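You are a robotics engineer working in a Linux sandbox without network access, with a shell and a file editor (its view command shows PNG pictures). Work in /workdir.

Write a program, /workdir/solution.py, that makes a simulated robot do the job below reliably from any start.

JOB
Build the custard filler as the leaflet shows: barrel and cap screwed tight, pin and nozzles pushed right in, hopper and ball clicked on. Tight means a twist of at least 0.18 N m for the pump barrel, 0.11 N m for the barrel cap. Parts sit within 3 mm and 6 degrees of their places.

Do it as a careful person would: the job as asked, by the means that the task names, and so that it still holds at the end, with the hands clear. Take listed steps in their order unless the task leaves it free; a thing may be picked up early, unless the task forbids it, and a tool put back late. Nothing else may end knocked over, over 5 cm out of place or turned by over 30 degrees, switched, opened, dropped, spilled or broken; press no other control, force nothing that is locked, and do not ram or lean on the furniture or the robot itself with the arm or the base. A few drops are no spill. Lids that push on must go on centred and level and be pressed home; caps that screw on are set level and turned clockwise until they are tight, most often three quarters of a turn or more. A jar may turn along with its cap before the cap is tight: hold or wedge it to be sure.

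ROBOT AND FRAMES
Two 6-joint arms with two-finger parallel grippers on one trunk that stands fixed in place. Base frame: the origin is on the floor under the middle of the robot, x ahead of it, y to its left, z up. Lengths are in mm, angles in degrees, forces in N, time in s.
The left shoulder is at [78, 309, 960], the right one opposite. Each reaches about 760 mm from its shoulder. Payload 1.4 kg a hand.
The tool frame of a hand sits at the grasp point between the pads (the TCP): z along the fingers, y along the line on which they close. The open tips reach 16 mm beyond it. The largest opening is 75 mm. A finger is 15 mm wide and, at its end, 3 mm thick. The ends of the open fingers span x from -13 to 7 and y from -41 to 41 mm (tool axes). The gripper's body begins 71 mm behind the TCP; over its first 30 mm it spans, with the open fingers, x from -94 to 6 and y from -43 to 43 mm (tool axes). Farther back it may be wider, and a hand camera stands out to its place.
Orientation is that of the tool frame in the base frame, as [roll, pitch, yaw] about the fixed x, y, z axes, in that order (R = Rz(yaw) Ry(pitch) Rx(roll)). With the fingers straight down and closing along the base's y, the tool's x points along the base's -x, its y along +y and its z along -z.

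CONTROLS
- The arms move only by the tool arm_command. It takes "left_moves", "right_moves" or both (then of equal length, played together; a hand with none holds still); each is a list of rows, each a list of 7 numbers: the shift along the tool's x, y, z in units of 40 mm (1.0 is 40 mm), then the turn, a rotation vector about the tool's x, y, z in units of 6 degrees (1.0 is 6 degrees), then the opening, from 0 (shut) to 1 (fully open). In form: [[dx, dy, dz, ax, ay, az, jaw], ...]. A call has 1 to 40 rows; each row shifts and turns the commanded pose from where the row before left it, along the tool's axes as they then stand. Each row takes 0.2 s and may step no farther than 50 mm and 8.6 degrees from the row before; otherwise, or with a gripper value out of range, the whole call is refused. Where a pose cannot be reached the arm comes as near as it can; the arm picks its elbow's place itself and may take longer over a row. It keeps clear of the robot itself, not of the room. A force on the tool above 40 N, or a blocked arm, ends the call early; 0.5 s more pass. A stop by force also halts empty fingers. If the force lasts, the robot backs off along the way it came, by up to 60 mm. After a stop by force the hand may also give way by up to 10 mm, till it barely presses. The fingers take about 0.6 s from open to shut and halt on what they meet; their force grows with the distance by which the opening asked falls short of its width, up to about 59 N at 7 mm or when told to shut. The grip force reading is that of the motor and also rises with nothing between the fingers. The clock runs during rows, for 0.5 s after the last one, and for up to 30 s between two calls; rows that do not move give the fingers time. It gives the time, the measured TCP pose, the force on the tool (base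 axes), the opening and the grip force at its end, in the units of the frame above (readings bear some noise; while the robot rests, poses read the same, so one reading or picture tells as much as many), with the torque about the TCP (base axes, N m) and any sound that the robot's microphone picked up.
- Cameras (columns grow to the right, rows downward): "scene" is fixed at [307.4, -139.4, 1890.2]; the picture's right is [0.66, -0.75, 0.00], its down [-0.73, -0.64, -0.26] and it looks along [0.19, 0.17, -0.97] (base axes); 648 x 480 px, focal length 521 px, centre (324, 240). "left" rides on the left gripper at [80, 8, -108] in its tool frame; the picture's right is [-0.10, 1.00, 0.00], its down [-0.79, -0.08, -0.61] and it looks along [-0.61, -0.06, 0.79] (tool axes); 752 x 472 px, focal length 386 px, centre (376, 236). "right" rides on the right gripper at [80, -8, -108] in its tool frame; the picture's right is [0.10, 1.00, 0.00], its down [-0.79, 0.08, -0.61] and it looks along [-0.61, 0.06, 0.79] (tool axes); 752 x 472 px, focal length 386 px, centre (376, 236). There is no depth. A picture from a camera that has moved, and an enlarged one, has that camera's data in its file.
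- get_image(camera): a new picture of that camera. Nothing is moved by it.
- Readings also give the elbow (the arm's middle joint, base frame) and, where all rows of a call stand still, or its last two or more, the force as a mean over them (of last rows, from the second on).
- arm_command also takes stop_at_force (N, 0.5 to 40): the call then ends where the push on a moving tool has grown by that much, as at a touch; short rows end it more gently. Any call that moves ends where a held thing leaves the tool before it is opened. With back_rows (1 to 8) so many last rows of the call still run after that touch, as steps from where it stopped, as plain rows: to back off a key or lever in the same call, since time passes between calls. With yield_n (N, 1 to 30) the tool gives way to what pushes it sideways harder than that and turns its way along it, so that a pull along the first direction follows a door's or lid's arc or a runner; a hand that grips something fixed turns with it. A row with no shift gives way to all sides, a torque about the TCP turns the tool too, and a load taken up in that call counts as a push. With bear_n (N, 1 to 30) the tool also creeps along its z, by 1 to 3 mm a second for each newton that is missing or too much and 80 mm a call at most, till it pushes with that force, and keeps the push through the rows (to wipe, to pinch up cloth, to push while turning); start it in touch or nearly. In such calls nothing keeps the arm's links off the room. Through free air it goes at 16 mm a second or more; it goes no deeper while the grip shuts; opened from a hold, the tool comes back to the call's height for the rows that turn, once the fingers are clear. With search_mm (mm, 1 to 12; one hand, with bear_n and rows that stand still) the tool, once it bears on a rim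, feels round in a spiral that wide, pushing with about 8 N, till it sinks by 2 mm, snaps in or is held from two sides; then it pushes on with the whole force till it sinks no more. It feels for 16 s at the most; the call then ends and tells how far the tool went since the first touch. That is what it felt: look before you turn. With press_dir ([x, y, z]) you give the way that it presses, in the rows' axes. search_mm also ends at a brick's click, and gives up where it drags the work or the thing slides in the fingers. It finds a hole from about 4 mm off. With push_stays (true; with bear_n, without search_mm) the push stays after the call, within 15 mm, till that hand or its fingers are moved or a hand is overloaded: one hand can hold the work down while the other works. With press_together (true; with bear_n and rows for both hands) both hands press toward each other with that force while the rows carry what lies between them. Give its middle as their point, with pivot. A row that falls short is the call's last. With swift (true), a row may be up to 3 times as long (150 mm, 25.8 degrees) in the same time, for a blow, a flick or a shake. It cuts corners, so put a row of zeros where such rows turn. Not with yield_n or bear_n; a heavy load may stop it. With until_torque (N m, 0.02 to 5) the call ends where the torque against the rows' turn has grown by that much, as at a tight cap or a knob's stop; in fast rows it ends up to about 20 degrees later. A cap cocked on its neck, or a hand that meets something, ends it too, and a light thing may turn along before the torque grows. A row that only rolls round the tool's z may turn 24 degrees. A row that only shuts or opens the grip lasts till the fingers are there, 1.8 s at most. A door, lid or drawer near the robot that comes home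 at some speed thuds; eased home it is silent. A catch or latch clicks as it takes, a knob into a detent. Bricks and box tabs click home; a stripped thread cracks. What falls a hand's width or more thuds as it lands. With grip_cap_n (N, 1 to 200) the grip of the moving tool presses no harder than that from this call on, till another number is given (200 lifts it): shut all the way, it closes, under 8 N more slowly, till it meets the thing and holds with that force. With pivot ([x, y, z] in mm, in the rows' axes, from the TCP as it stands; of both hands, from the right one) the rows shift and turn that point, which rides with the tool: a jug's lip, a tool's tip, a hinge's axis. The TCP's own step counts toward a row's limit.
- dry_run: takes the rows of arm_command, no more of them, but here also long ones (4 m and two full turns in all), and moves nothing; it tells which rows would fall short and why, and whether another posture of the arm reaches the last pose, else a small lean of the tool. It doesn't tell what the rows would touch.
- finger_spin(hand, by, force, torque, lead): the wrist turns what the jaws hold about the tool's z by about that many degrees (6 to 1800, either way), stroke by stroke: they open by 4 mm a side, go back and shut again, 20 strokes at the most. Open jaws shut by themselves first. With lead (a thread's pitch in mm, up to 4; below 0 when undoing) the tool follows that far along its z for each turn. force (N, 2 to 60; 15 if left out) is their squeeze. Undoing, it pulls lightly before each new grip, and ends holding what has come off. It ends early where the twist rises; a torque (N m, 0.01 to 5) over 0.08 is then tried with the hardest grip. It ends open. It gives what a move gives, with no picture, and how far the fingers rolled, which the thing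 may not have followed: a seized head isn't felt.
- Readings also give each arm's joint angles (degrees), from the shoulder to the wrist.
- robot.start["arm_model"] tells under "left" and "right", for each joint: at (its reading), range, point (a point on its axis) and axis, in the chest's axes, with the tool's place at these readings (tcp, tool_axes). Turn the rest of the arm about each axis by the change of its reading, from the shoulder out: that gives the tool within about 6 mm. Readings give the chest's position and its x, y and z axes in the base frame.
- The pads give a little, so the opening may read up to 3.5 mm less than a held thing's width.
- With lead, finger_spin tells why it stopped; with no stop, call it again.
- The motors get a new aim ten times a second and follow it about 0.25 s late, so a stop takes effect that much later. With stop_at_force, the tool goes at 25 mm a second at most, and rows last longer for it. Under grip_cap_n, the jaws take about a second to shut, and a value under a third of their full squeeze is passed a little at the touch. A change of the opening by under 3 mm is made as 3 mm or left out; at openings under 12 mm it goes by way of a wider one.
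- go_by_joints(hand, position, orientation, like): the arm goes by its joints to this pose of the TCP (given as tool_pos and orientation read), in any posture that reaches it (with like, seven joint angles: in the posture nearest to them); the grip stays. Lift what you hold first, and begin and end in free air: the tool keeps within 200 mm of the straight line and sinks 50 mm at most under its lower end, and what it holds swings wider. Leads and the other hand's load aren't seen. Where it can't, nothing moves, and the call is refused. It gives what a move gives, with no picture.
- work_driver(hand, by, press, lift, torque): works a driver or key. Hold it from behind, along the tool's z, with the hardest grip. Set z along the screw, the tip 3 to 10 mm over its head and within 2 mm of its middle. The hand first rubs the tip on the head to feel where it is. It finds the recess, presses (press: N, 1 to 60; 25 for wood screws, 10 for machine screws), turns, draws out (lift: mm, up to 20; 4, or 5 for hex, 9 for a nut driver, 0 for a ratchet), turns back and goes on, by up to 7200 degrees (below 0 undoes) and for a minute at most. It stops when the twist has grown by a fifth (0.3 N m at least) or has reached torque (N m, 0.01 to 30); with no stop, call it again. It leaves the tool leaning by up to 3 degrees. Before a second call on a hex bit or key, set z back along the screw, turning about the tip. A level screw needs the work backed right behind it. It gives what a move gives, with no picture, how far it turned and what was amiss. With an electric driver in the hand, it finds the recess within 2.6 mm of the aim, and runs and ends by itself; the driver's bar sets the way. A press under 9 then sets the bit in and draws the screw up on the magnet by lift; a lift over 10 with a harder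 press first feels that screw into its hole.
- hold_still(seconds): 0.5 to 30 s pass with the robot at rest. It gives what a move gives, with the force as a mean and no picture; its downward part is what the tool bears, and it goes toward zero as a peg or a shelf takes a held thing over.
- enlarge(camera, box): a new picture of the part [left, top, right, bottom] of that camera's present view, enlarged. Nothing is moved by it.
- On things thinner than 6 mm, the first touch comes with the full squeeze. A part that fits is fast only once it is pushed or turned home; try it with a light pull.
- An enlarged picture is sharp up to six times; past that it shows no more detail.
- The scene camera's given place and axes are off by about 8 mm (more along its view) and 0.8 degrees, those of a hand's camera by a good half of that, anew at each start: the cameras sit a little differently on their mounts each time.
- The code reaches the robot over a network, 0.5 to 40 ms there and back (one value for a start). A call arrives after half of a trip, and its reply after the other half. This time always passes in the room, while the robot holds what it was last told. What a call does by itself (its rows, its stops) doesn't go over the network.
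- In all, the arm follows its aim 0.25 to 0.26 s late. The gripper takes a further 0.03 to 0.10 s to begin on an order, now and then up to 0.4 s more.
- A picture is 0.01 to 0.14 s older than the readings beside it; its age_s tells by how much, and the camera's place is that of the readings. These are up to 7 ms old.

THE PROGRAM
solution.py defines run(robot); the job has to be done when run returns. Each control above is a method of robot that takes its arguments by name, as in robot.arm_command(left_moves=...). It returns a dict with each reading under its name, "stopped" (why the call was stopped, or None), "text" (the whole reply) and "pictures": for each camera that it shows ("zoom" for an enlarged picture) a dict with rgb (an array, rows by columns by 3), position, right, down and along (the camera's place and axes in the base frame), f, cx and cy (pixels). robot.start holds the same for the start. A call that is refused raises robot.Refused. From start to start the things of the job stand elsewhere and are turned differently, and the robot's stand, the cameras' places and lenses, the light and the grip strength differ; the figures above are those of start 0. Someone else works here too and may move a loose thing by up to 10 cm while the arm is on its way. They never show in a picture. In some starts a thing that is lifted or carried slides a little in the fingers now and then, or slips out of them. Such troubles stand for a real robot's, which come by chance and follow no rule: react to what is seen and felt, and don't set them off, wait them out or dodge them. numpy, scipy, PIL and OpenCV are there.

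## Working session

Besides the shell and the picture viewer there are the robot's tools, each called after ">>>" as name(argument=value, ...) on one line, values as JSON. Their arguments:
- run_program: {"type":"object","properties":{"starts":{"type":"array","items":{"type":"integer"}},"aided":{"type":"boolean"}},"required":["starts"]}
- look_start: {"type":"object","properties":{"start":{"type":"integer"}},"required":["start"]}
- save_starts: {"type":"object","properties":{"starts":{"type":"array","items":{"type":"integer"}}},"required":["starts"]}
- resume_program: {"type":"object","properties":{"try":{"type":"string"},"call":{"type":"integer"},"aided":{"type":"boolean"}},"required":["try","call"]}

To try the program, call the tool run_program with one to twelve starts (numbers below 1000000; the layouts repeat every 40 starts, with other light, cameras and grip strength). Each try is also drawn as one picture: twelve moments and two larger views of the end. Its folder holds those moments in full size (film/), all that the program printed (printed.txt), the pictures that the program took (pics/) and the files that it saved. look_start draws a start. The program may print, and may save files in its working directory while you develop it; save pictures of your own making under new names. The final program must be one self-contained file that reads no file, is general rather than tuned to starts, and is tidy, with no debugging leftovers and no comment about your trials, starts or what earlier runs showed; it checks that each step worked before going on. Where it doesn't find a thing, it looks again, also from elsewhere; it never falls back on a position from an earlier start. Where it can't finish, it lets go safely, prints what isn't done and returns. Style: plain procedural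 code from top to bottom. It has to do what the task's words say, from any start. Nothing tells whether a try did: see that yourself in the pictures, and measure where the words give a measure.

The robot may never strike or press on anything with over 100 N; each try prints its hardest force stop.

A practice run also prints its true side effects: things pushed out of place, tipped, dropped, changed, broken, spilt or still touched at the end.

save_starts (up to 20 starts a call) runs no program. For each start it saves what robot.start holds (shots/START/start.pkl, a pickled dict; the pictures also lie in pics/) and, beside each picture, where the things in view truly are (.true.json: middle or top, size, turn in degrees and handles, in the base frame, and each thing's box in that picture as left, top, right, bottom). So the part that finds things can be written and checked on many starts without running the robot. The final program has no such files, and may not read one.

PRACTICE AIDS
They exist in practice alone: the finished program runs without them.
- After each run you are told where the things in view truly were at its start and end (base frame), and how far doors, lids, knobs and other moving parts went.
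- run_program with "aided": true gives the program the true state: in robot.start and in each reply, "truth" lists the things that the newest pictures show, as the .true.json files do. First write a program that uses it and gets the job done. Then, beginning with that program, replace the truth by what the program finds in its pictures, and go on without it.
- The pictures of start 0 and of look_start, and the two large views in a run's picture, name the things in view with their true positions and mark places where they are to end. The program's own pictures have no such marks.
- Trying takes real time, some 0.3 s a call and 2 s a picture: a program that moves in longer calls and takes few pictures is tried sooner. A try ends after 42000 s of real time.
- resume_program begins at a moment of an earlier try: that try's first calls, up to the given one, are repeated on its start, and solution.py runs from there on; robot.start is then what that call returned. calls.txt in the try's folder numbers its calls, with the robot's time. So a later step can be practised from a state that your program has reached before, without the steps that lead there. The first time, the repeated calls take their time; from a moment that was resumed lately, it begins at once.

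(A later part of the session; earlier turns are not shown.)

View /workdir/view/m.png

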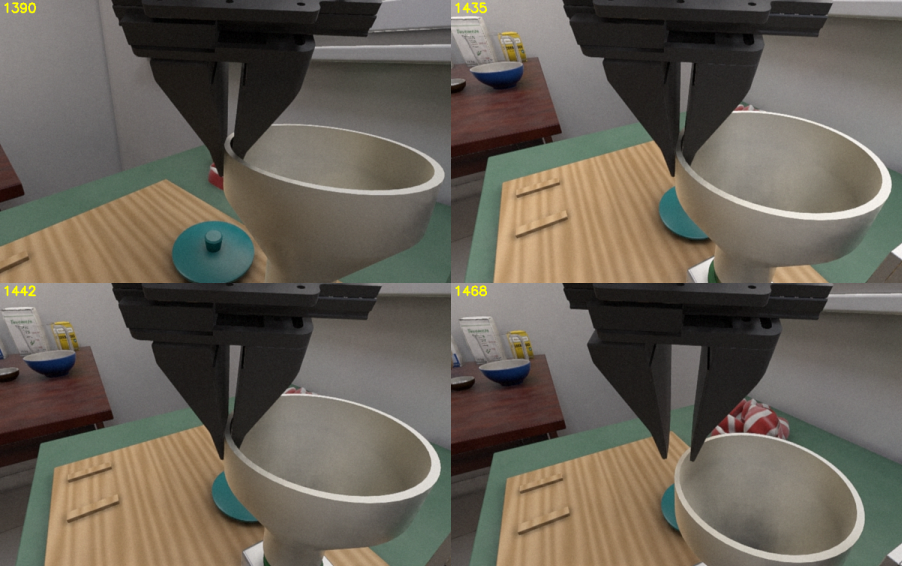

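```bash
cd /workdir/dev; ls; wc -l src/*; grep -n "206" src/*.py
```

```text
__pycache__
all3.pkl
ba.py
ba2.py
ba3.py
base.py
body0.pkl
body0.py
body1.pkl
build.py
cal24.pkl
calls.py
cams2.pkl
col.py
data.py
drift.py
dv.py
e.py
e1.py
ed.py
ex1.py
fallen.py
final.py
fine.py
fing.py
geo.py
go.py
kerr.py
kin0.py
layout.pkl
leaf.py
lg.sh
m1.py
main.py
mont.py
montf.py
ref.py
rows.py
show.py
sm.sh
springs.pkl
src
src_v10
src_v11
src_v12
src_v13
src_v14
src_v15
src_v16
src_v17
src_v6
src_v7
src_v8
src_v9
st.py
stiff.py
t1.py
t10.py
t11.py
t12.py
t13.py
t14.py
t15.py
t16.py
t17.py
t18.py
t19.py
t2.py
t20.py
t21.py
t22.py
t23.py
t24.py
t25.py
t26.py
t27.py
t28.py
t29.py
t3.py
t30.py
t31.py
t32.py
t33.py
t34.py
t35.py
t36.py
t37.py
t38.py
t39.py
t4.py
t40.py
t41.py
t42.py
t43.py
t44.py
t45.py
t46.py
t47.py
t48.py
t49.py
t5.py
t6.py
t7.py
t8.py
t9.py
t_route.py
tp.py
tq.py
tr.py
ts.py
wrap.py
wt.py
zooms.sh
   225 src/a_geometry.py
    87 src/b_kit.py
   152 src/c_vision.py
   379 src/d_arm.py
   307 src/e_looking.py
   226 src/f_planning.py
   632 src/g_handling.py
   155 src/h_job.py
  2163 total
src/b_kit.py:11:    box(-11.8, 11.8, -15.7, 15.7, 61.5, 185.6), box(-15, -11.8, -15.7, 15.7, 170.6, 206),
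src/b_kit.py:12:    box(-11.8, 11.8, -15.7, -8.7, 185.6, 206), box(-11.8, 11.8, 8.7, 15.7, 185.6, 206),
src/g_handling.py:332:    tools, eases = touches(PLATE_SPOTS[:4] + [(60, -115, 12)] if name == 'pin' else PLATE_SPOTS + [(0, 0, 206)])
```

```bash
cd /workdir/dev; cat src/g_handling.py
```

```text
# ---------------------------------------------------------------- taking parts up

def locate(name, pictures, lenience):
    """Measures a loose part in close pictures. Tells whether it still stands about where it was thought to."""
    part, others, guess, best = kind(name), things([name]) + STAND, world['loose'][name], (None, 0)
    for wide, slope in ((5, 2 if part['axis'] is Y else 0.4), (8, 7)):
        spread = [wide, wide, wide * len(pictures) / 2, slope, slope, wide / 2 * (part['axis'] is not Z or guess[2, 2] < 0.9)]
        result = fit(pictures, part['shape'], guess, shift(carried(guess, part['middle'])), spread, others)
        best = result if result[1] > best[1] + 0.03 else best
        if best[1] > 0.45:
            break
    if best[1] < (0.45 if part['opaque'] else 0.37) - lenience:
        find_again(name, carried(guess, part['middle']))
        return False
    at, best = best[0], (best[0], 0)
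    for roll in (0, 180, 90, 270) if name == 'handle' else ():
        for end in (at @ turn(X, roll), at @ turn(X, roll) @ shift([117.3, 0, 0]) @ turn(Z, 180)):
            best = max(best, (end, peg_shows(pictures, end)), key=lambda result: result[1])
        if best[1] > 0.4:
            break
    world['loose'][name] = best[0]
    change = untwist(inverse(guess) @ best[0])
    return length(change[:3]) < 15 and length(change[3:]) < 20


def grasp(hand, name, at, tool, squeeze):
    """Shuts the fingers on a part, which should be at a pose for which the tool was to be at another."""
    arm, part = arms[hand], kind(name)
    log('pick miss', untwist(inverse(tool) @ tool_of(hand)).round(1))  #dev
    shut_jaw(hand, squeeze)
    log('gap', arm['gap'], 'for', part['width'], untwist(inverse(tool) @ tool_of(hand)).round(1))  #dev
    arm.update(held=name, grip=inverse(tool_of(hand)) @ at, pinched=carried(inverse(tool_of(hand)) @ tool, FINGERTIP),
               lean=np.eye(4))
    move_in_grip(hand, shift(-arm['pinched'][1] * Y))
    return holding(hand)


def move_in_grip(hand, motion):
    """Takes note of a motion of the held part, given in the tool's frame."""
    arms[hand].update(grip=motion @ arms[hand]['grip'], pinched=carried(motion, arms[hand]['pinched']))


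def holding(hand):
    """Whether the fingers stand as far apart as the part in them is wide."""
    width = kind(arms[hand]['held'])['width']
    return max(width - 4.5, 0.25 * width) < arms[hand]['gap'] < width + 3


def pick(name):
    """Takes a part up. Gives the hand, and a free place where it is to be set down or None if it can go to its seat."""
    part = kind(name)
    if name not in world['loose']:
        raise Trouble('the %s is not to be found' % name)
    for tries in range(7):
        choice = plan(name, world['body'] @ shift(SEATS[name]))
        if choice is None:  # it may have been seen wrongly
            find_again(name, carried(world['loose'][name], part['middle']))
            choice = plan(name, world['body'] @ shift(SEATS[name]))
        if choice is None:
            raise Trouble('the %s is out of reach' % name)
        hand, hold, world['loose'][name], change, place = choice
        open_jaw(hand, part['width'] + 18)
        travel(hand, shift(52 * Z) @ world['loose'][name] @ hold)
        pictures = [snap(hand)]
        if not locate(name, pictures, 0.015 * tries):
            continue
        settle(hand, shift(22 * Z) @ world['loose'][name] @ hold)
        # It takes both pictures to tell how far off a see-through part is.
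        if not locate(name, [snap(hand)] + ([] if part['opaque'] else pictures), 0.015 * tries):
            continue
        descend(hand, world['loose'][name] @ hold)
        if grasp(hand, name, world['loose'][name], world['loose'][name] @ hold, part['squeeze']):
            low = tool_of(hand)
            glide(hand, shift(25 * Z) @ low)
            if see_held(hand, [snap(hand, held_points(hand))], things([name])):
                miss = carried(inverse(arms[hand]['grip']), FINGERTIP) - carried(hold, FINGERTIP)
                log('pinch', name, miss.round(1))  #dev
                if tries > 1 or place is not None or length(miss) < 6 and (miss[2] > -1.8 or not name.startswith('ring')):
                    arms[hand]['grip'] = arms[hand]['grip'] @ change
                    del world['loose'][name]
                    return hand, place
            if holding(hand):
                descend(hand, low)
        open_jaw(hand, part['width'] + 18)
        glide(hand, shift(35 * Z) @ tool_of(hand))
    raise Trouble('the %s cannot be taken up' % name)


def held_pose(hand):
    return tool_of(hand) @ arms[hand]['grip']


def held_points(hand):
    skin = carried(tool_of(hand), load_of(hand))
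    return np.vstack([skin + 12, skin - 12])


def see_held(hand, pictures, blockers):
    """Measures how the part sits in the fingers. Tells whether it is there."""
    arm, shape = arms[hand], kind(arms[hand]['held'])['shape']
    pinch = tool_of(hand) @ shift([-2, 0, 10])
    move_in_grip(hand, shift(-arm['pinched'][1] * Y))  # what is pinched stays midway between the fingers
    best = fit(pictures, shape, held_pose(hand), pinch, [0] * 6, blockers)
    for margin, spread in ((0.015, [1, 0.5, 1, 0.7, 2, 0.7]), (0.04, [4, 0.6, 4, 2, 7, 2]), (0.06, [7, 1, 7, 4, 16, 4])):
        result = fit(pictures, shape, held_pose(hand), pinch, spread, blockers)
        best = result if result[1] > best[1] + margin else best
        if best[1] > 0.52:
            break
    if best[1] > 0.38:
        move_in_grip(hand, inverse(tool_of(hand)) @ best[0] @ inverse(arm['grip']))
    return best[1] > (0.38 if kind(arm['held'])['opaque'] else 0.3) and holding(hand)


def let_go(hand, way=-Z):
    """Opens the fingers and draws them back against a direction."""
    open_jaw(hand, max(kind(arms[hand]['held'])['width'] + 10, 30 * arms[hand]['held'].startswith('ring')))
    glide(hand, shift(-30 * way) @ tool_of(hand), 50)


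def set_down(hand, place):
    """Sets the held part down on the board."""
    arm, tool = arms[hand], place @ inverse(arms[hand]['grip'])
    travel(hand, shift(30 * Z) @ tool)
    glide(hand, shift(-4 * Z) @ tool, 35)
    world['loose'][arm['held']] = held_pose(hand)
    let_go(hand)


def put_aside(hand):
    """Sets the held part down on a free place that the hand reaches well, as upright as the grip allows."""
    arm, part = arms[hand], kind(arms[hand]['held'])
    places = (free_places(arm['held'], yaws=(0,))[:, None] @ turn(Z, np.arange(0, 360, 20))).reshape(-1, 4, 4)
    for lean in turn(arm['grip'][1, :3], np.array([0, 15, -15, 30, -30, 60, -60, 90, -90])):
        grip = arm['grip'] @ inverse(grounded(part, lean)) @ part['foot']
        eases = ease(hand, shift(np.outer([0, 30], Z)) @ (places @ inverse(grip))[:, None], part['width'] + 10, things())
        if eases.max(initial=0) > 0:
            worths = np.where(eases > 0, eases - length(places[:, :3, 3] - held_pose(hand)[:3, 3]) / 600, -9)
            arm['grip'] = grip
            return set_down(hand, places[worths.argmax()])
    raise Trouble('there is no room to set the %s down' % arm['held'])


# ---------------------------------------------------------------- putting parts in

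def assembly(without=None):
    """The shape of the parts that are fitted."""
    return [solid for name, seat in world['fitted'].items() if name != without
            for solid in placed(kind(name)['shape'], world['body'] @ seat)]


def seat_of(name):
    """A part's seat in the body's frame, shifted with the part that it goes into or onto."""
    part, mouth = kind(name), SEATS[name] - kind(name)['entry'] * kind(name)['way']
    moved = world['fitted'][part['mate']] @ inverse(shift(SEATS[part['mate']])) if part['mate'] else np.eye(4)
    return moved @ shift(SEATS[name]) if name == 'ball' else shift(SEATS[name] + carried(moved, mouth) - mouth)


def way_of(name):
    return (world['body'] @ seat_of(name))[:3, :3] @ kind(name)['way']


def look(hand, name, wide=1.5):
    """Measures the body, the mate and the held part from close by a part's seat. Gives an enlarged picture."""
    part, arm = kind(name), arms[hand]
    mouth = world['body'] @ shift(SEATS[name] - part['entry'] * part['way'])
    held = placed(part['shape'], held_pose(hand)) if arm['held'] else []
    points = corners(mouth[:3, 3], 35)
    pictures = [snap(hand), snap(hand, np.vstack([points, held_points(hand)]) if held else points)]
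    best = None, 0
    for spread in (wide, 6, 12):
        at, _ = fit(pictures[:1], BODY, world['body'], mouth, [spread] * 3 + [spread / 6] * 3, held + assembly())
        result = fit(pictures, BODY, at, mouth, [1, 1, 1, 0.25, 0.25, 0.25], held + assembly())
        best = result if result[1] > best[1] + 0.03 else best
        if best[1] > 0.48:
            break
    if best[1] < 0.4:
        world['body_lost'] = True
        raise Trouble('the body is not to be seen from the seat of the %s' % name)
    world['body'] = best[0]
    body, mate = placed(BODY, world['body']), part['mate']
    if mate and held:
        at = world['body'] @ world['fitted'][mate]
        slack = (at, [0.7, 0.7, 0.7, 1, 5, 0.5]) if mate == 'handle' else (mouth, [1.2, 1.2, 0.5, 0.8, 0.8, 0.4])
        at, quality = fit(pictures, kind(mate)['shape'], at, *slack, held + body + assembly(mate))
        if quality > 0.4:
            world['fitted'][mate] = inverse(world['body']) @ at
    if held and not see_held(hand, pictures[1:], body + assembly(name)):
        raise Trouble('the %s has left the fingers' % name)
    log('look', name, misfit(hand, name).round(1) if held else '', (seat_of(name)[:3, 3] - SEATS[name]).round(1) if mate else '', verr(name, inverse(world['body']) @ held_pose(hand)) if held else '')  #dev
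    return pictures[1]


def come_near(hand, name, tool):
    """Goes to a pose near a part's seat, given in the body's frame, after a look from farther off."""
    for back in (45, 20, 0):
        off = shift(back * (backward(world['body'] @ tool) + 0.5 * Z)) @ world['body'] @ tool
        joints = joints_for(hand, off)
        if min(room_in_joints(joints) - 3, joints[2] - 36, clearance(hand, [joints], arms[hand]['gap'], things(), load_of(hand))[0] - 8) > 0:
            break
    travel(hand, off)
    look(hand, name, 5)
    travel(hand, world['body'] @ tool)


def misfit(hand, name):
    """The shift and turn of the held part from its seat."""
    return untwist(inverse(world['body'] @ seat_of(name)) @ held_pose(hand))


def short_of(hand, name):
    """How far the held part, or the corner that it leads with, still has to go along its way."""
    return (arms[hand]['lean'][:3, 3] - misfit(hand, name)[:3]) @ kind(name)['way']


def inside(name, at, lead=0):
    """Whether a part at a pose is past the mouth of its seat. A corner that it leads with may be farther in."""
    part, error = kind(name), untwist(inverse(world['body'] @ seat_of(name)) @ at)[:3]
    return (lead - error @ part['way'] < max(part['entry'] - part['bite'], part['drop'] + 1.5)
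            and length(np.cross(error, part['way'])) < part['play'])


def entered(hand, name):
    return inside(name, held_pose(hand), arms[hand]['lean'][:3, 3] @ kind(name)['way'])


def tool_before(hand, name, back, aside=0):
    """The tool's pose when the held part is that far from its seat. Once well in, it heads for the plain seat."""
    arm, part = arms[hand], kind(name)
    seat = seat_of(name) if back > max(part['entry'] - 20, 4) else shift(SEATS[name])
    return world['body'] @ seat @ shift(aside - back * part['way']) @ arm['lean'] @ inverse(arm['grip'])


def sideways(hand, name):
    """The direction across a part's way in which the camera judges distances worst, and the one square to it."""
    across = np.cross(held_pose(hand)[:3, 3] - eye_of(hand)[:3, 3], way_of(name))
    return np.cross(way_of(name), across) / length(across), across / length(across)


def rock(hand, name, force):
    """Pushes the held part lightly along its way and moves it round, so that it slips in."""
    angles, sizes = np.arange(20) * np.pi / 3, np.r_[np.linspace(0.7, 1.7, 15), 1.3, 0.9, 0.5, 0, 0]
    round_and_round = np.c_[np.sin(angles), 0.7 * np.sin(angles - np.minimum(angles, np.pi / 2))] * sizes[:, None]
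    push(hand, tool_before(hand, name, short_of(hand, name)), held_pose(hand)[:3, 3],
         force * way_of(name) + round_and_round @ sideways(hand, name))
    log('rock', misfit(hand, name).round(1))  #dev


def leaning(hand, name):
    """How the held part leans at the mouth of its seat, the way that it is then drawn, and where it is set straight.

    A ring leads with the side away from the fingers, and ends with the inner finger on top of the boss. The tray leads
    with a corner by the fingers. A nozzle leans about its tip. The handle keeps off the stop behind its fork.
    """
    arm, part = arms[hand], kind(name)
    pinch = carried(inverse(arm['grip']), arm['pinched']) * [1, 1, 0]
    if name.startswith('ring'):
        draw = pinch / length(pinch)
        return shift(-1.5 * draw) @ turn(np.cross(draw, Z), part['lean']), draw, (part['entry'] - 8.5, -3 * draw)
    if name == 'tray':
        draw = np.sqrt(0.5) * np.array([np.sign(pinch[0]), -1, 0])
        return shift(6.7 * Z - 3.5 * draw) @ turn(np.cross(Z, draw), part['lean']), 1.2 * draw, (-2, 5.5 * draw)
    if name.startswith('nozzle'):
        return shift(3 * Z) @ turn(X, -part['lean']), 0.6 * Z, (part['entry'] - 10, 2.5 * Z)
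    off = 3 * X * (name == 'handle')
    return shift(off) @ turn(X, part['lean']), -Y, (part['entry'] - 10, off - 4 * Y)


def enter(hand, name):
    """Steers the held part by sight into the mouth of its seat. Where it sticks, it tries again a little aside.

    A part with little play leans, so that one edge dips in first, and is drawn against that side of the mouth.
    """
    arm, part, upright = arms[hand], kind(name), kind(name)['way'][2] != 0
    for aside in part['step'] * np.array([0, 0, 1, -1, 0, 2, -2, 0]):
        joints = joints_for(hand, tool_before(hand, name, part['entry']))
        if min(room_in_joints(joints), clearance(hand, [joints], arm['gap'], things(), touch=True)[0] + 4) < 0:
            break
        arm['lean'], draw, straight = leaning(hand, name)
        offset = shift(aside * sideways(hand, name)[0])
        for _ in range(4):
            settle(hand, offset @ tool_before(hand, name, part['entry'] + 10), way_of(name))
            look(hand, name)
            error = untwist(inverse(offset @ tool_before(hand, name, short_of(hand, name)) @ arm['grip']) @ held_pose(hand))
            if length(error[:3]) < (3 if upright else 2) and length(error[3:]) < 2 and short_of(hand, name) > part['entry'] + 6:
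                break
        if upright:
            trim(hand, arm['grip'][:3, 3], (offset @ tool_before(hand, name, part['entry']) @ arm['grip'])[:3, 3])
            depth = part['entry'] - max(7, part['bite'] + 3)
            lower = (depth - short_of(hand, name)) / levers(hand, held_pose(hand)[:3, 3])[0][1, 2]
            lead = (arm['lag'][0] + arm['lag'][1]) / 2 + lower * np.array([[0.3], [0.6], [0.8], [1], [1]])
< truncated lines 291-332 >
...POTS[:4] + [(60, -115, 12)] if name == 'pin' else PLATE_SPOTS + [(0, 0, 206)])
    if eases.max() <= 0:
        raise Trouble('there is no room for the %s hand on the body' % hand)
    tool = world['body'] @ tools[np.argmax(eases - np.abs(tools[:, 0, 3] - SEATS[name][0]) / 400 - length(tools[:, :2, 2]) / 5)]
    open_jaw(hand, 0)
    travel(hand, shift(30 * Z) @ tool)
    glide(hand, shift(-6 * Z) @ tool, 35)
    moves = levers(hand, tool[:3, 3])[0]
    give = length(np.degrees(moves[:, 2]) / 1000 / STIFFNESS @ moves)  # mm for each newton
    push(hand, tool_of(hand), carried(tool_of(hand), FINGER_CORNER), np.outer(np.linspace(2, min(30, STRAIN / give), 10), -Z))
    log('holding', give, untwist(inverse(tool) @ tool_of(hand)).round(1), arms[hand]['force'])  #dev


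def release_body(hand):
    relax(hand)
    glide(hand, shift(30 * Z) @ tool_of(hand))
    travel(hand, HOME)
    arms[OTHER[hand]]['stays'] = []


def lead_of(hand):
    """How far the fingertips are ahead of the shoulder of the pin or nozzle that they hold."""
    return carried(inverse(arms[hand]['grip']), FINGERTIP)[1]


def press(hand, name):
    """Pushes the held part on until it snaps in, stops at its seat, or is held too far ahead to go farther.

    The force only rises while the part hardly moves. Gives how far from its seat the part was last seen.
    """
    arm, part, snaps, seat = arms[hand], kind(name), world['snaps'], carried(world['body'], SEATS[name])
    force, left, harder, plain = 12 if name == 'ball' else 4, short_of(hand, name), False, part['fit'] == 'push'
    for _ in range(16):
        if plain:
            rock(hand, name, force)
        else:
            push(hand, tool_before(hand, name, short_of(hand, name)), held_pose(hand)[:3, 3],
                 np.outer(force - np.array([3, 2, 1, 0, 0, 0]), way_of(name)))
        if world['snaps'] > snaps:
            world['clicked'].add(name)
            break
        look(hand, name)
        left, last = short_of(hand, name), left
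        log('PUSH', round(force), misfit(hand, name).round(1), arms[hand]['force'], round(raised(hand, force, 99))); truth(name)  #dev
        if left < -8 or length(carried(world['body'], SEATS[name]) - seat) > 20 or not arm['aim_known']:
            raise Trouble('the body gives way as the %s is pushed' % name)
        stopped = last - left < 1 and (left < 1 or left < 5.5 and harder and force > 15)
        if plain and (stopped or left < 0.45 * part['entry'] and lead_of(hand) > -6.5):
            break
        harder = not plain or last - left < 4 and left > 1
        force = raised(hand, force, 4 * harder)
    else:
        raise Trouble('the %s does not go home' % name)
    relax(hand)
    return left


def centre(hand, name, tolerance):
    """Moves the held part by sight until it is within a tolerance, along each of the body's axes, of its seat."""
    lead = np.zeros(3)
    for _ in range(6):
        look(hand, name)
        error = SEATS[name] - carried(inverse(world['body']), held_pose(hand)[:3, 3])
        log('centre', error.round(1))  #dev
        if np.all(np.abs(error) < tolerance):
            return
        lead = 0.7 * lead + error * (np.abs(error) > tolerance) * 0.8
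        glide(hand, shift(world['body'][:3, :3] @ (error + lead)) @ tool_of(hand), 25)


def see_seated(hand, name):
    """Measures where a part that has been let go sits: at its seat, on the way in or cocked. Gives that pose in the
    body's frame, or None."""
    part, close, best = kind(name), look(hand, name, 2), (None, 0)
    blockers, along = placed(BODY, world['body']) + assembly(name), np.abs(part['way'])
    guesses = [(part['drop'] * bool(part['tight']) / 2, np.eye(4), [*(1.5 + 1.5 * along), 2, 2, 1])]
    for axis in (0 * X, X, -X, Y, -Y):
        guesses.append((part['entry'] / 2, turn(axis, 17), [*(3 + part['entry'] / 3 * along), 7, 7, 3]))
    for k, (back, cocked, spread) in enumerate(guesses):
        guess = world['body'] @ seat_of(name) @ shift(-back * part['way']) @ cocked
        result = fit([close], part['shape'], guess, guess @ shift(part['middle']), spread, blockers)
        best = result if result[1] > best[1] + 0.06 else best
        if best[1] > (0.6 if k > 1 else 0.5):
            break
    log('SEATED', name, round(best[1], 2), best[1] and untwist(inverse(world['body'] @ shift(SEATS[name])) @ best[0]).round(1), best[1] and verr(name, inverse(world['body']) @ best[0]))  #dev
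    return inverse(world['body']) @ best[0] if best[1] > 0.38 else None


def reach_down(hand, name, tools, merits, gap):
    """Comes down with open fingers to the best of some poses at a part's seat. Gives that pose."""
    eases = ease(hand, shift(np.outer([0, 40], Z)) @ world['body'] @ tools[:, None], gap, things([name]))
    if eases.max() <= 0:
        raise Trouble('there is no room for the hand at the %s' % name)
    tool = tools[np.argmax(np.where(eases > 0, eases + 5 * eases.clip(0, 0.4) + merits, -99))]
    open_jaw(hand, gap)
    come_near(hand, name, shift(42 * Z) @ tool)
    settle(hand, world['body'] @ shift(30 * Z) @ tool)
    look(hand, name)
    descend(hand, world['body'] @ tool)
    return world['body'] @ tool


def push_ring(hand, name, high):
    """Pushes a ring that hangs cocked on its boss down, with a finger on each side and both toward its high side."""
    ways = np.array([pointing(heading, tilt) for heading in range(0, 360, 10) for tilt in (6, 18, 30, 42)])
    across = np.cross(ways[:, :3, 1], Z)
    spots = SEATS[name] + Z + 7 * np.clip(2 * across @ high, -1, 1)[:, None] * across
    tool = reach_down(hand, name, shift(spots) @ ways @ shift(-FINGER_CORNER), 2 * np.abs(ways[:, :3, 1] @ high) - ways[:, 2, 2], 39)
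    glide(hand, shift(14 * world['body'][:3, :3] @ high - 8 * Z) @ tool_of(hand), 25)
    log('ring push', high.round(1), pretty(inverse(world['body']) @ tool_of(hand)), carried(inverse(world['body'] @ shift(SEATS[name])) @ tool_of(hand), FINGER_CORNER).round(1))  #dev
    glide(hand, shift(35 * Z) @ tool)


def retake_ring(hand, name, high):
    """Takes a ring that is hooked on the top of its boss up again, by its high side."""
    part = kind(name)
    level = shift(SEATS[name] + (part['drop'] + 1) * Z - 2 * high)
    tools = (level @ part['turns'][:, None] @ part['grasps']).reshape(-1, 4, 4)
    tool = reach_down(hand, name, tools, ((tools @ [*FINGERTIP, 1])[:, :3] - level[:3, 3]) @ high / 4 - tools[:, 2, 2], 24)
    if grasp(hand, name, world['body'] @ level, tool, part['squeeze']):
        del world['fitted'][name]
    else:
        open_jaw(hand, 24)
    glide(hand, shift(20 * Z) @ tool)


def take_in_hole(hand, name):
    """Takes a pin or nozzle that sticks in its hole far back, so that the fingers will not meet the body."""
    part = kind(name)
    at = shift(SEATS[name] + (carried(inverse(world['body']), world['loose'][name][:3, 3]) - SEATS[name]) * Y)
    holds = np.array([grasp_at((0, -10.5, -9), 90, tilt, False) for tilt in range(10, part['steepest'] + 1, 4)])
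    tools = (at @ part['turns'][:, None] @ holds).reshape(-1, 4, 4)
    roomy = ease(hand, world['body'] @ tools[:, None], part['width'], helper_aside()[0]) > 0
    tool = reach_down(hand, name, tools, 2 * roomy + tools[:, 1, 2] - np.abs(tools[:, 2, 1]), part['width'] + 18)
    del world['loose'][name]
    if not grasp(hand, name, world['body'] @ at, tool, part['squeeze']):
        open_jaw(hand, part['width'] + 18)
        glide(hand, shift(30 * Z) @ tool)
        world['fitted'][name] = at
        check_seat(hand, name)
        raise Trouble('the %s cannot be taken in its hole' % name)


def sits_well(name, at):
    """Whether a pose in the body's frame is as near to a part's seat as it need be for the work to go on."""
    part = kind(name)
    error = untwist(inverse(shift(SEATS[name])) @ at)
    lateral, back = length(np.cross(error[:3], part['way'])), -error[:3] @ part['way']
    slant = length(error[3:] if part['axis'] is None else np.cross(error[3:], part['axis']))
    most = {'handle': (3.3, 2.5, 4), 'tray': (4, 2.8, 2.2), 'spring': (7, 7, 12), 'piston': (5, 5, 9)}.get(name, (4, 3.6, 7) if part['fit'] == 'push' else (4, 3.5, 5))
    return np.all(np.array([lateral, abs(back) - 7 * bool(part['tight']), slant]) < most)


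def inspect(hand, name, here):
    """How a part that has been let go sits, seen from here or from elsewhere: its pose in the body's frame, or None."""
    seen, seat = None, carried(world['body'], SEATS[name] + kind(name)['middle'])
    for view in (None, (190, 30), (190, 20, 30), (190, 40, -30))[not here:]:
        tool = view and viewpoint(hand, seat, *view)
        if tool is not None:
            open_jaw(hand, 75)
            travel(hand, tool)
        elif view:
            continue
        at = see_seated(hand, name)
        if at is not None and (sits_well(name, at) or seen is not None and length(at[:3, 3] - seen[:3, 3]) < 2):
            return at
        seen = seen if at is None else at
    return seen


def check_seat(hand, name, here=True):
    """Makes sure that a part that has been let go sits in its seat. One that does not is counted as loose again."""
    at = inspect(hand, name, here)
    for pushes in range(8 * name.startswith('ring')):
        if at is None or sits_well(name, at) or length(at[:2, 3] - SEATS[name][:2]) > 10:
            break
        high = -at[:3, 2] * [1, 1, 0] / (length(at[:2, 2]) + 1e-6)
        if pushes >= 3 and at[2, 3] + 18 * length(at[:2, 2]) > SEATS[name][2] + 17.5:
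            retake_ring(hand, name, high)
        else:
            push_ring(hand, name, high)
        if arms[hand]['held'] or pushes == 7:
            raise Trouble('the %s hangs on its boss' % name)
        at = inspect(hand, name, True)
    if at is not None and sits_well(name, at):
        world['fitted'][name] = at
        return
    del world['fitted'][name]
    if at is None:
        find_again(name, carried(world['body'], SEATS[name]))
    else:
        world['loose'][name] = world['body'] @ at
    raise Trouble('the %s does not sit right' % name)


def bring(name):
    """Takes a part up, unless a hand has it already, and steers it into the mouth of its seat. Gives that hand."""
    hand = next((hand for hand in SIDE if arms[hand]['held'] == name), None)
    if hand is None and kind(name)['fit'] == 'push' and name in world['loose'] and inside(name, world['loose'][name]):
        hand = pushing_hand()
        take_in_hole(hand, name)
    while hand is None:
        hand, place = pick(name)
        if place is not None:
            hand = set_down(hand, place)
    if not entered(hand, name):
        come_near(hand, name, inverse(world['body']) @ tool_before(hand, name, kind(name)['entry'] + 20))
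        enter(hand, name)
    save('entered ' + name)  #dev
    return hand


def push_home(hand, name):
    """Pushes the held pin or nozzle right in, while the other hand holds the body.

    Fingers that may have met the body before that take it anew, farther back.
    """
    for tries in range(3):
        if tries:
            world['loose'][name] = held_pose(hand)
            let_go(hand, way_of(name))
            take_in_hole(hand, name)
        left = short_of(hand, name)
        if left > 0.45 * kind(name)['entry'] or lead_of(hand) < -6.5:
            hold_body(OTHER[hand], name)
            left = press(hand, name)
            release_body(OTHER[hand])
            if left < 1.2 or lead_of(hand) < -10:
                return


def put_in(name):
    """Puts a part into its seat and lets go of it."""
    hand, part = bring(name), kind(name)
    if part['fit'] == 'push':
        push_home(hand, name)
    else:
        feed(hand, name)
    if part['fit'] == 'loose' and short_of(hand, name) > part['drop'] + 6:
        raise Trouble('the %s sticks on its way in' % name)
    if part['fit'] == 'snap' and name not in world['clicked']:
        press(hand, name)
    world['fitted'][name] = shift(SEATS[name])
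    if name in TOLERANCES:
        centre(hand, name, TOLERANCES[name])
    let_go(hand, way_of(name))
    if name != 'ball':
        check_seat(hand, name)


# ---------------------------------------------------------------- screwing

def stroke(hand, name, holds, squeeze, readings):
    """Grips a fitted part at the first hold, turns it through the others and lets go. Gives the highest twist read."""
    arm, torque = arms[hand], 0
    at = world['body'] @ shift([*SEATS[name][:2], world['fitted'][name][2, 3]])
    glide(hand, at @ holds[0], 40)
    if not grasp(hand, name, at, at @ holds[0], squeeze):
        open_jaw(hand, kind(name)['width'] + 16)
        return 0
    for stretch in np.array_split(holds[1:], readings):
        reply = follow(hand, joints_for(hand, shift(-3 * Z) @ at @ stretch))
        torque = max(torque, arm['torque'][2] + np.cross(tool_of(hand)[:3, 3] - at[:3, 3], arm['force'])[2] / 1000)
        log('stroke', round(squeeze), len(holds), 'twist %.2f' % torque, arm['gap'], untwist(inverse(at @ stretch[-1]) @ tool_of(hand)).round(1), arm['force'], arm['torque'])  #dev
        if reply['stopped']:
            break
    open_jaw(hand, kind(name)['width'] + 16)
    set_aim(hand, resting(hand))  # the aim drifts in long turns
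    follow(hand, joints_for(hand, at @ holds[::-1]))
    return torque


def screw(name):
    """Turns a part down its thread in long strokes with a grip that slips at the end, then tight in short firm ones."""
    part, (hand, holds) = kind(name), plan_strokes(name)
    middle = holds[len(holds) // 2 - 2:][:5]
    open_jaw(hand, part['width'] + 16)
    come_near(hand, name, world['fitted'][name] @ shift(20 * Z) @ holds[len(holds) // 2])
    follow(hand, joints_for(hand, world['body'] @ world['fitted'][name] @ shift(5 * Z) @ holds[len(holds) // 2::-1]))
    turned, firm, torque, height, last, more = 0, 0, 0, part['drop'], np.inf, 0
    for _ in range(30):
        at = see_seated(hand, name)
        if at is not None:
            world['fitted'][name], height = at, at[2, 3] - SEATS[name][2]
        if firm >= 2:
            break
        stalled = height < 0.4 or height > last - 0.01 * len(holds)
        if torque > part['tight'] + 0.04 or stalled and (turned > 600 or height < 1.5):
            torque, last = stroke(hand, name, middle, 8 + 85 * part['tight'] + more, len(middle) - 1), np.inf
            firm = firm + 1 if torque > part['tight'] + 0.12 else 0
            more = min(more + 2.5 * (firm == 0 and torque > part['tight'] - 0.02), 40 * part['tight'])
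        else:
            torque, last = stroke(hand, name, holds, 75 * part['tight'], 1), height
            turned, firm = turned + 6 * (len(holds) - 1), 0
    glide(hand, shift(30 * Z) @ tool_of(hand))
    if firm < 2 or height > 2.5:
        if height > part['drop'] - 1:  # it has not caught its thread
            world['loose'][name] = world['body'] @ world['fitted'].pop(name)
        raise Trouble('the %s does not screw tight' % name)
```

```bash
cd /workdir/dev; sed -n 286,345p src/g_handling.py; cat src/h_job.py
```

```text
        if upright:
            trim(hand, arm['grip'][:3, 3], (offset @ tool_before(hand, name, part['entry']) @ arm['grip'])[:3, 3])
            depth = part['entry'] - max(7, part['bite'] + 3)
            lower = (depth - short_of(hand, name)) / levers(hand, held_pose(hand)[:3, 3])[0][1, 2]
            lead = (arm['lag'][0] + arm['lag'][1]) / 2 + lower * np.array([[0.3], [0.6], [0.8], [1], [1]])
            play(hand, resting(hand) + lead * np.eye(6)[1])
        else:
            glide(hand, offset @ tool_before(hand, name, part['entry'] - 8), 14)
        log('dip', aside, misfit(hand, name).round(1))  #dev
        if part['lean']:
            glide(hand, tool_before(hand, name, part['entry'] - 6, 8 * draw), 14)
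            log('wipe', misfit(hand, name).round(1))  #dev
            arm['lean'] = np.eye(4)
            glide(hand, tool_before(hand, name, *straight), 20)
            log('straight', misfit(hand, name).round(1))  #dev
        if not entered(hand, name):
            rock(hand, name, 2.5)
        look(hand, name)
        if entered(hand, name):
            if part['mate'] == 'piston':  # the rod leans with the part that is now round it
                world['fitted']['piston'] = shift(SEATS['piston'])
            return
        glide(hand, shift((short_of(hand, name) - part['entry'] - 16) * way_of(name)) @ tool_of(hand), 40)
    raise Trouble('the %s does not go into its seat' % name)


def feed(hand, name):
    """Moves the held part on along its way, a little at a time, until it is at its depth or sticks."""
    part = kind(name)
    for _ in range(8):
        if short_of(hand, name) < part['drop'] + 1.5:
            return
        back = max(short_of(hand, name) - 14, part['drop'] - 1)
        glide(hand, tool_before(hand, name, back), 35)
        log('feed', round(back, 1), misfit(hand, name).round(1), arms[hand]['force'])  #dev
        if short_of(hand, name) > back + 4:
            rock(hand, name, 3.5)
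            if short_of(hand, name) > back + 4:
                return


def hold_body(hand, name):
    """Bears down on the body with one hand, while the other stays with the part that it is about to push."""
    other = arms[OTHER[hand]]
    other['stays'] = arm_shape(OTHER[hand], other['joints'] + other['offsets'], other['gap'])
    # Only a hold on the plate's front keeps the pin's high push from tipping the body.
    tools, eases = touches(PLATE_SPOTS[:4] + [(60, -115, 12)] if name == 'pin' else PLATE_SPOTS + [(0, 0, 206)])
    if eases.max() <= 0:
        raise Trouble('there is no room for the %s hand on the body' % hand)
    tool = world['body'] @ tools[np.argmax(eases - np.abs(tools[:, 0, 3] - SEATS[name][0]) / 400 - length(tools[:, :2, 2]) / 5)]
    open_jaw(hand, 0)
    travel(hand, shift(30 * Z) @ tool)
    glide(hand, shift(-6 * Z) @ tool, 35)
    moves = levers(hand, tool[:3, 3])[0]
    give = length(np.degrees(moves[:, 2]) / 1000 / STIFFNESS @ moves)  # mm for each newton
    push(hand, tool_of(hand), carried(tool_of(hand), FINGER_CORNER), np.outer(np.linspace(2, min(30, STRAIN / give), 10), -Z))
    log('holding', give, untwist(inverse(tool) @ tool_of(hand)).round(1), arms[hand]['force'])  #dev


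def release_body(hand):
# ---------------------------------------------------------------- the job

def make_room():
    """Draws the body a little way off by its inlet, where the robot's own stand is too close to its front.

    The hand takes some of its weight off the board and wags it along. The body follows like a trailer.
    """
    if front_ease(world['body']) > 0.3:
        return
    inlet, edges, force = (INLET, 0, 66), outline(BODY[:2], 500 * Z, 10)[0], 8
    start, drawbar = carried(world['board'], inlet), world['board'][:3, :3] @ [-0.87, 0.49, 0]
    goals = [shift(start + 42 * way) @ turn(Z, 12 * np.cross(drawbar, way)[2]) @ shift(-start) @ world['board']
             for way in turn(Z, np.arange(-45, 46, 15))[:, :3, 0]]
    goal = max(goals, key=lambda at: min(front_ease(at), distance(things(['body']), carried(at, edges)).min() / 25))
    hand, way = nearer_hand(start), (carried(goal, inlet) - start) / 42
    tools = np.array([grasp_at(inlet, heading, tilt, True) for heading in range(0, 360, 10) for tilt in (6, 18, 30)])
    reach_down(hand, 'ring 1', tools, 3 * ease(hand, goal @ tools[:, None], 52, things(['body'])) - tools[:, 2, 2], 52)
    shut_jaw(hand, 60)
    try:
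        for _ in range(24):
            before, here = tool_of(hand), carried(world['body'], inlet)
            wag = np.cross(Z, way) * np.sign(np.cross(here - start, way)[2])
            log('room', round(force, 1), way.round(2), (carried(goal, inlet) - here).round(1), arms[hand]['force']); truth('none')  #dev
            push(hand, before, here, np.outer(force - np.array([2, 1, 0, 0, 0]), way + 0.45 * wag + 1.4 * Z))
            world['body'] = shift((tool_of(hand) - before)[:3, 3] * [1, 1, 0]) @ world['body']
            look(hand, 'ring 1', 4)
            if (carried(world['body'], inlet) - start) @ way > 34 + 0.35 * force:  # the arm flexes under the pull
                break
            force = raised(hand, force, (carried(world['body'], inlet) - here) @ way < 2)
            if not arms[hand]['aim_known']:
                set_aim(hand, resting(hand))
    finally:
        relax(hand)
        open_jaw(hand, 52)
    glide(hand, shift(40 * Z) @ tool_of(hand))
    look(hand, 'ring 1', 4)
    log('room', pretty(inverse(goal) @ world['body']), front_ease(world['body'])); truth('none'); save('room')  #dev
    if front_ease(world['body']) < 0.15:
        raise Trouble('the body still stands too close')


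def ease_off():
    """Takes all strain off, and frees the hands that hold no part. Tells whether a hand has lost its part."""
    lost = False
    for hand in sorted(SIDE, key=lambda hand: not arms[hand]['held']):
        arm, name = arms[hand], arms[hand]['held']
        if arm['home']:
            continue
        relax(hand)
        set_aim(hand, resting(hand))
        if name in world['fitted']:
            let_go(hand, way_of(name))
        elif name and not holding(hand):
            lost, world['loose'][name] = True, held_pose(hand)
            let_go(hand)
        elif not name or not entered(hand, name):
            glide(hand, shift(30 * Z) @ tool_of(hand))
    for hand in SIDE:
        if arms[OTHER[hand]]['stays']:
            travel(hand, HOME)
            arms[OTHER[hand]]['stays'] = []
    return lost


def find_body_again():
    """Seeks the body with the scene camera, in case it has been moved."""
    for hand in SIDE:
        travel(hand, HOME)
    at, quality = find_body()
    moved = at @ inverse(world['body_in_scene']) @ world['board']
    if quality > 0.42:
        world['body'] = shift((moved[:3, 3] - world['board'][:3, 3]) * [1, 1, 0] + world['board'][:3, 3]) @ pose(moved[:3, :3], 0 * Z)
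    world['body_lost'] = False


def recover(name, tries):
    """Gets ready for another try at a part. After two tries with one grasp, the part is set down to be taken anew."""
    lost = ease_off()
    hand = next((hand for hand in SIDE if arms[hand]['held']), None)
    stuck = hand and kind(name)['fit'] == 'push' and entered(hand, name)
    if stuck and tries % 2 == 0:
        world['loose'][name] = held_pose(hand)
        let_go(hand, way_of(name))
    elif hand and not stuck:
        pressed = name == 'lid' and name not in world['clicked'] and entered(hand, name)
        if entered(hand, name):
            glide(hand, shift((kind(name)['entry'] + 15 - short_of(hand, name)) * Z) @ tool_of(hand), 40)
        if pressed or tries % 2 == 0:
            put_aside(hand)
        if pressed:  # a hopper that has gone down without its click has to be lifted before it can click
            world['loose']['hopper'] = world['body'] @ world['fitted'].pop('hopper')
            world['done'].remove('hopper')
    if world['body_lost'] and not stuck:
        find_body_again()
    if lost:
        if length(world['loose'][name][:2, 3] - carried(world['body'], SEATS[name])[:2]) < 25:
            world['fitted'][name] = inverse(world['body']) @ world['loose'].pop(name)
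        else:
            find_again(name, carried(world['loose'][name], kind(name)['middle']))


def build():
    """Fits the parts in the leaflet's order, with a few more tries for each where something goes wrong."""
    tries, name, troubled = dict.fromkeys(SEATS, 0), None, False
    while len(world['done']) < len(SEATS):
        try:
            if troubled:
                recover(name, tries[name])
            name, troubled = next(name for name in SEATS if name not in world['done']), False
            if not world['fitted'] and name in world['loose'] and tries[name] < 2:
                make_room()
            if name not in world['fitted']:
                put_in(name)
            else:
                check_seat(nearer_hand(carried(world['body'], SEATS[name])), name, False)
            if kind(name)['tight']:
                save('set ' + name)  #dev
                screw(name)
            world['done'].append(name)
            truth(name); save(name)  #dev
        except (Trouble, ValueError, controls.Refused) as trouble:
            log('TROUBLE', trouble, __import__('traceback').format_exc() if isinstance(trouble, ValueError) else ''); save('trouble')  #dev
            tries[name], troubled = tries[name] + 1, True
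            if tries[name] == 6:
                raise Trouble(trouble)


def stand_back():
    """Sets down what the hands hold and takes them home."""
    ease_off()
    for hand, arm in arms.items():
        if arm['held'] and entered(hand, arm['held']):
            let_go(hand, way_of(arm['held']))
        elif arm['held']:
            put_aside(hand)
    for hand, arm in arms.items():
        if not arm['home']:
            travel(hand, HOME)


def run(robot):
    global controls
    controls = robot
    world.clear()
    world['done'] = []
    try:
        try:
            get_ready()
            build()
        finally:
            stand_back()
    except (Trouble, robot.Refused) as trouble:
        print('Stopped: %s.' % trouble)
    missing = [name for name in SEATS if name not in world['done']]
    print('Not done: %s.' % ', '.join(missing) if missing else 'The custard filler is built.')
```

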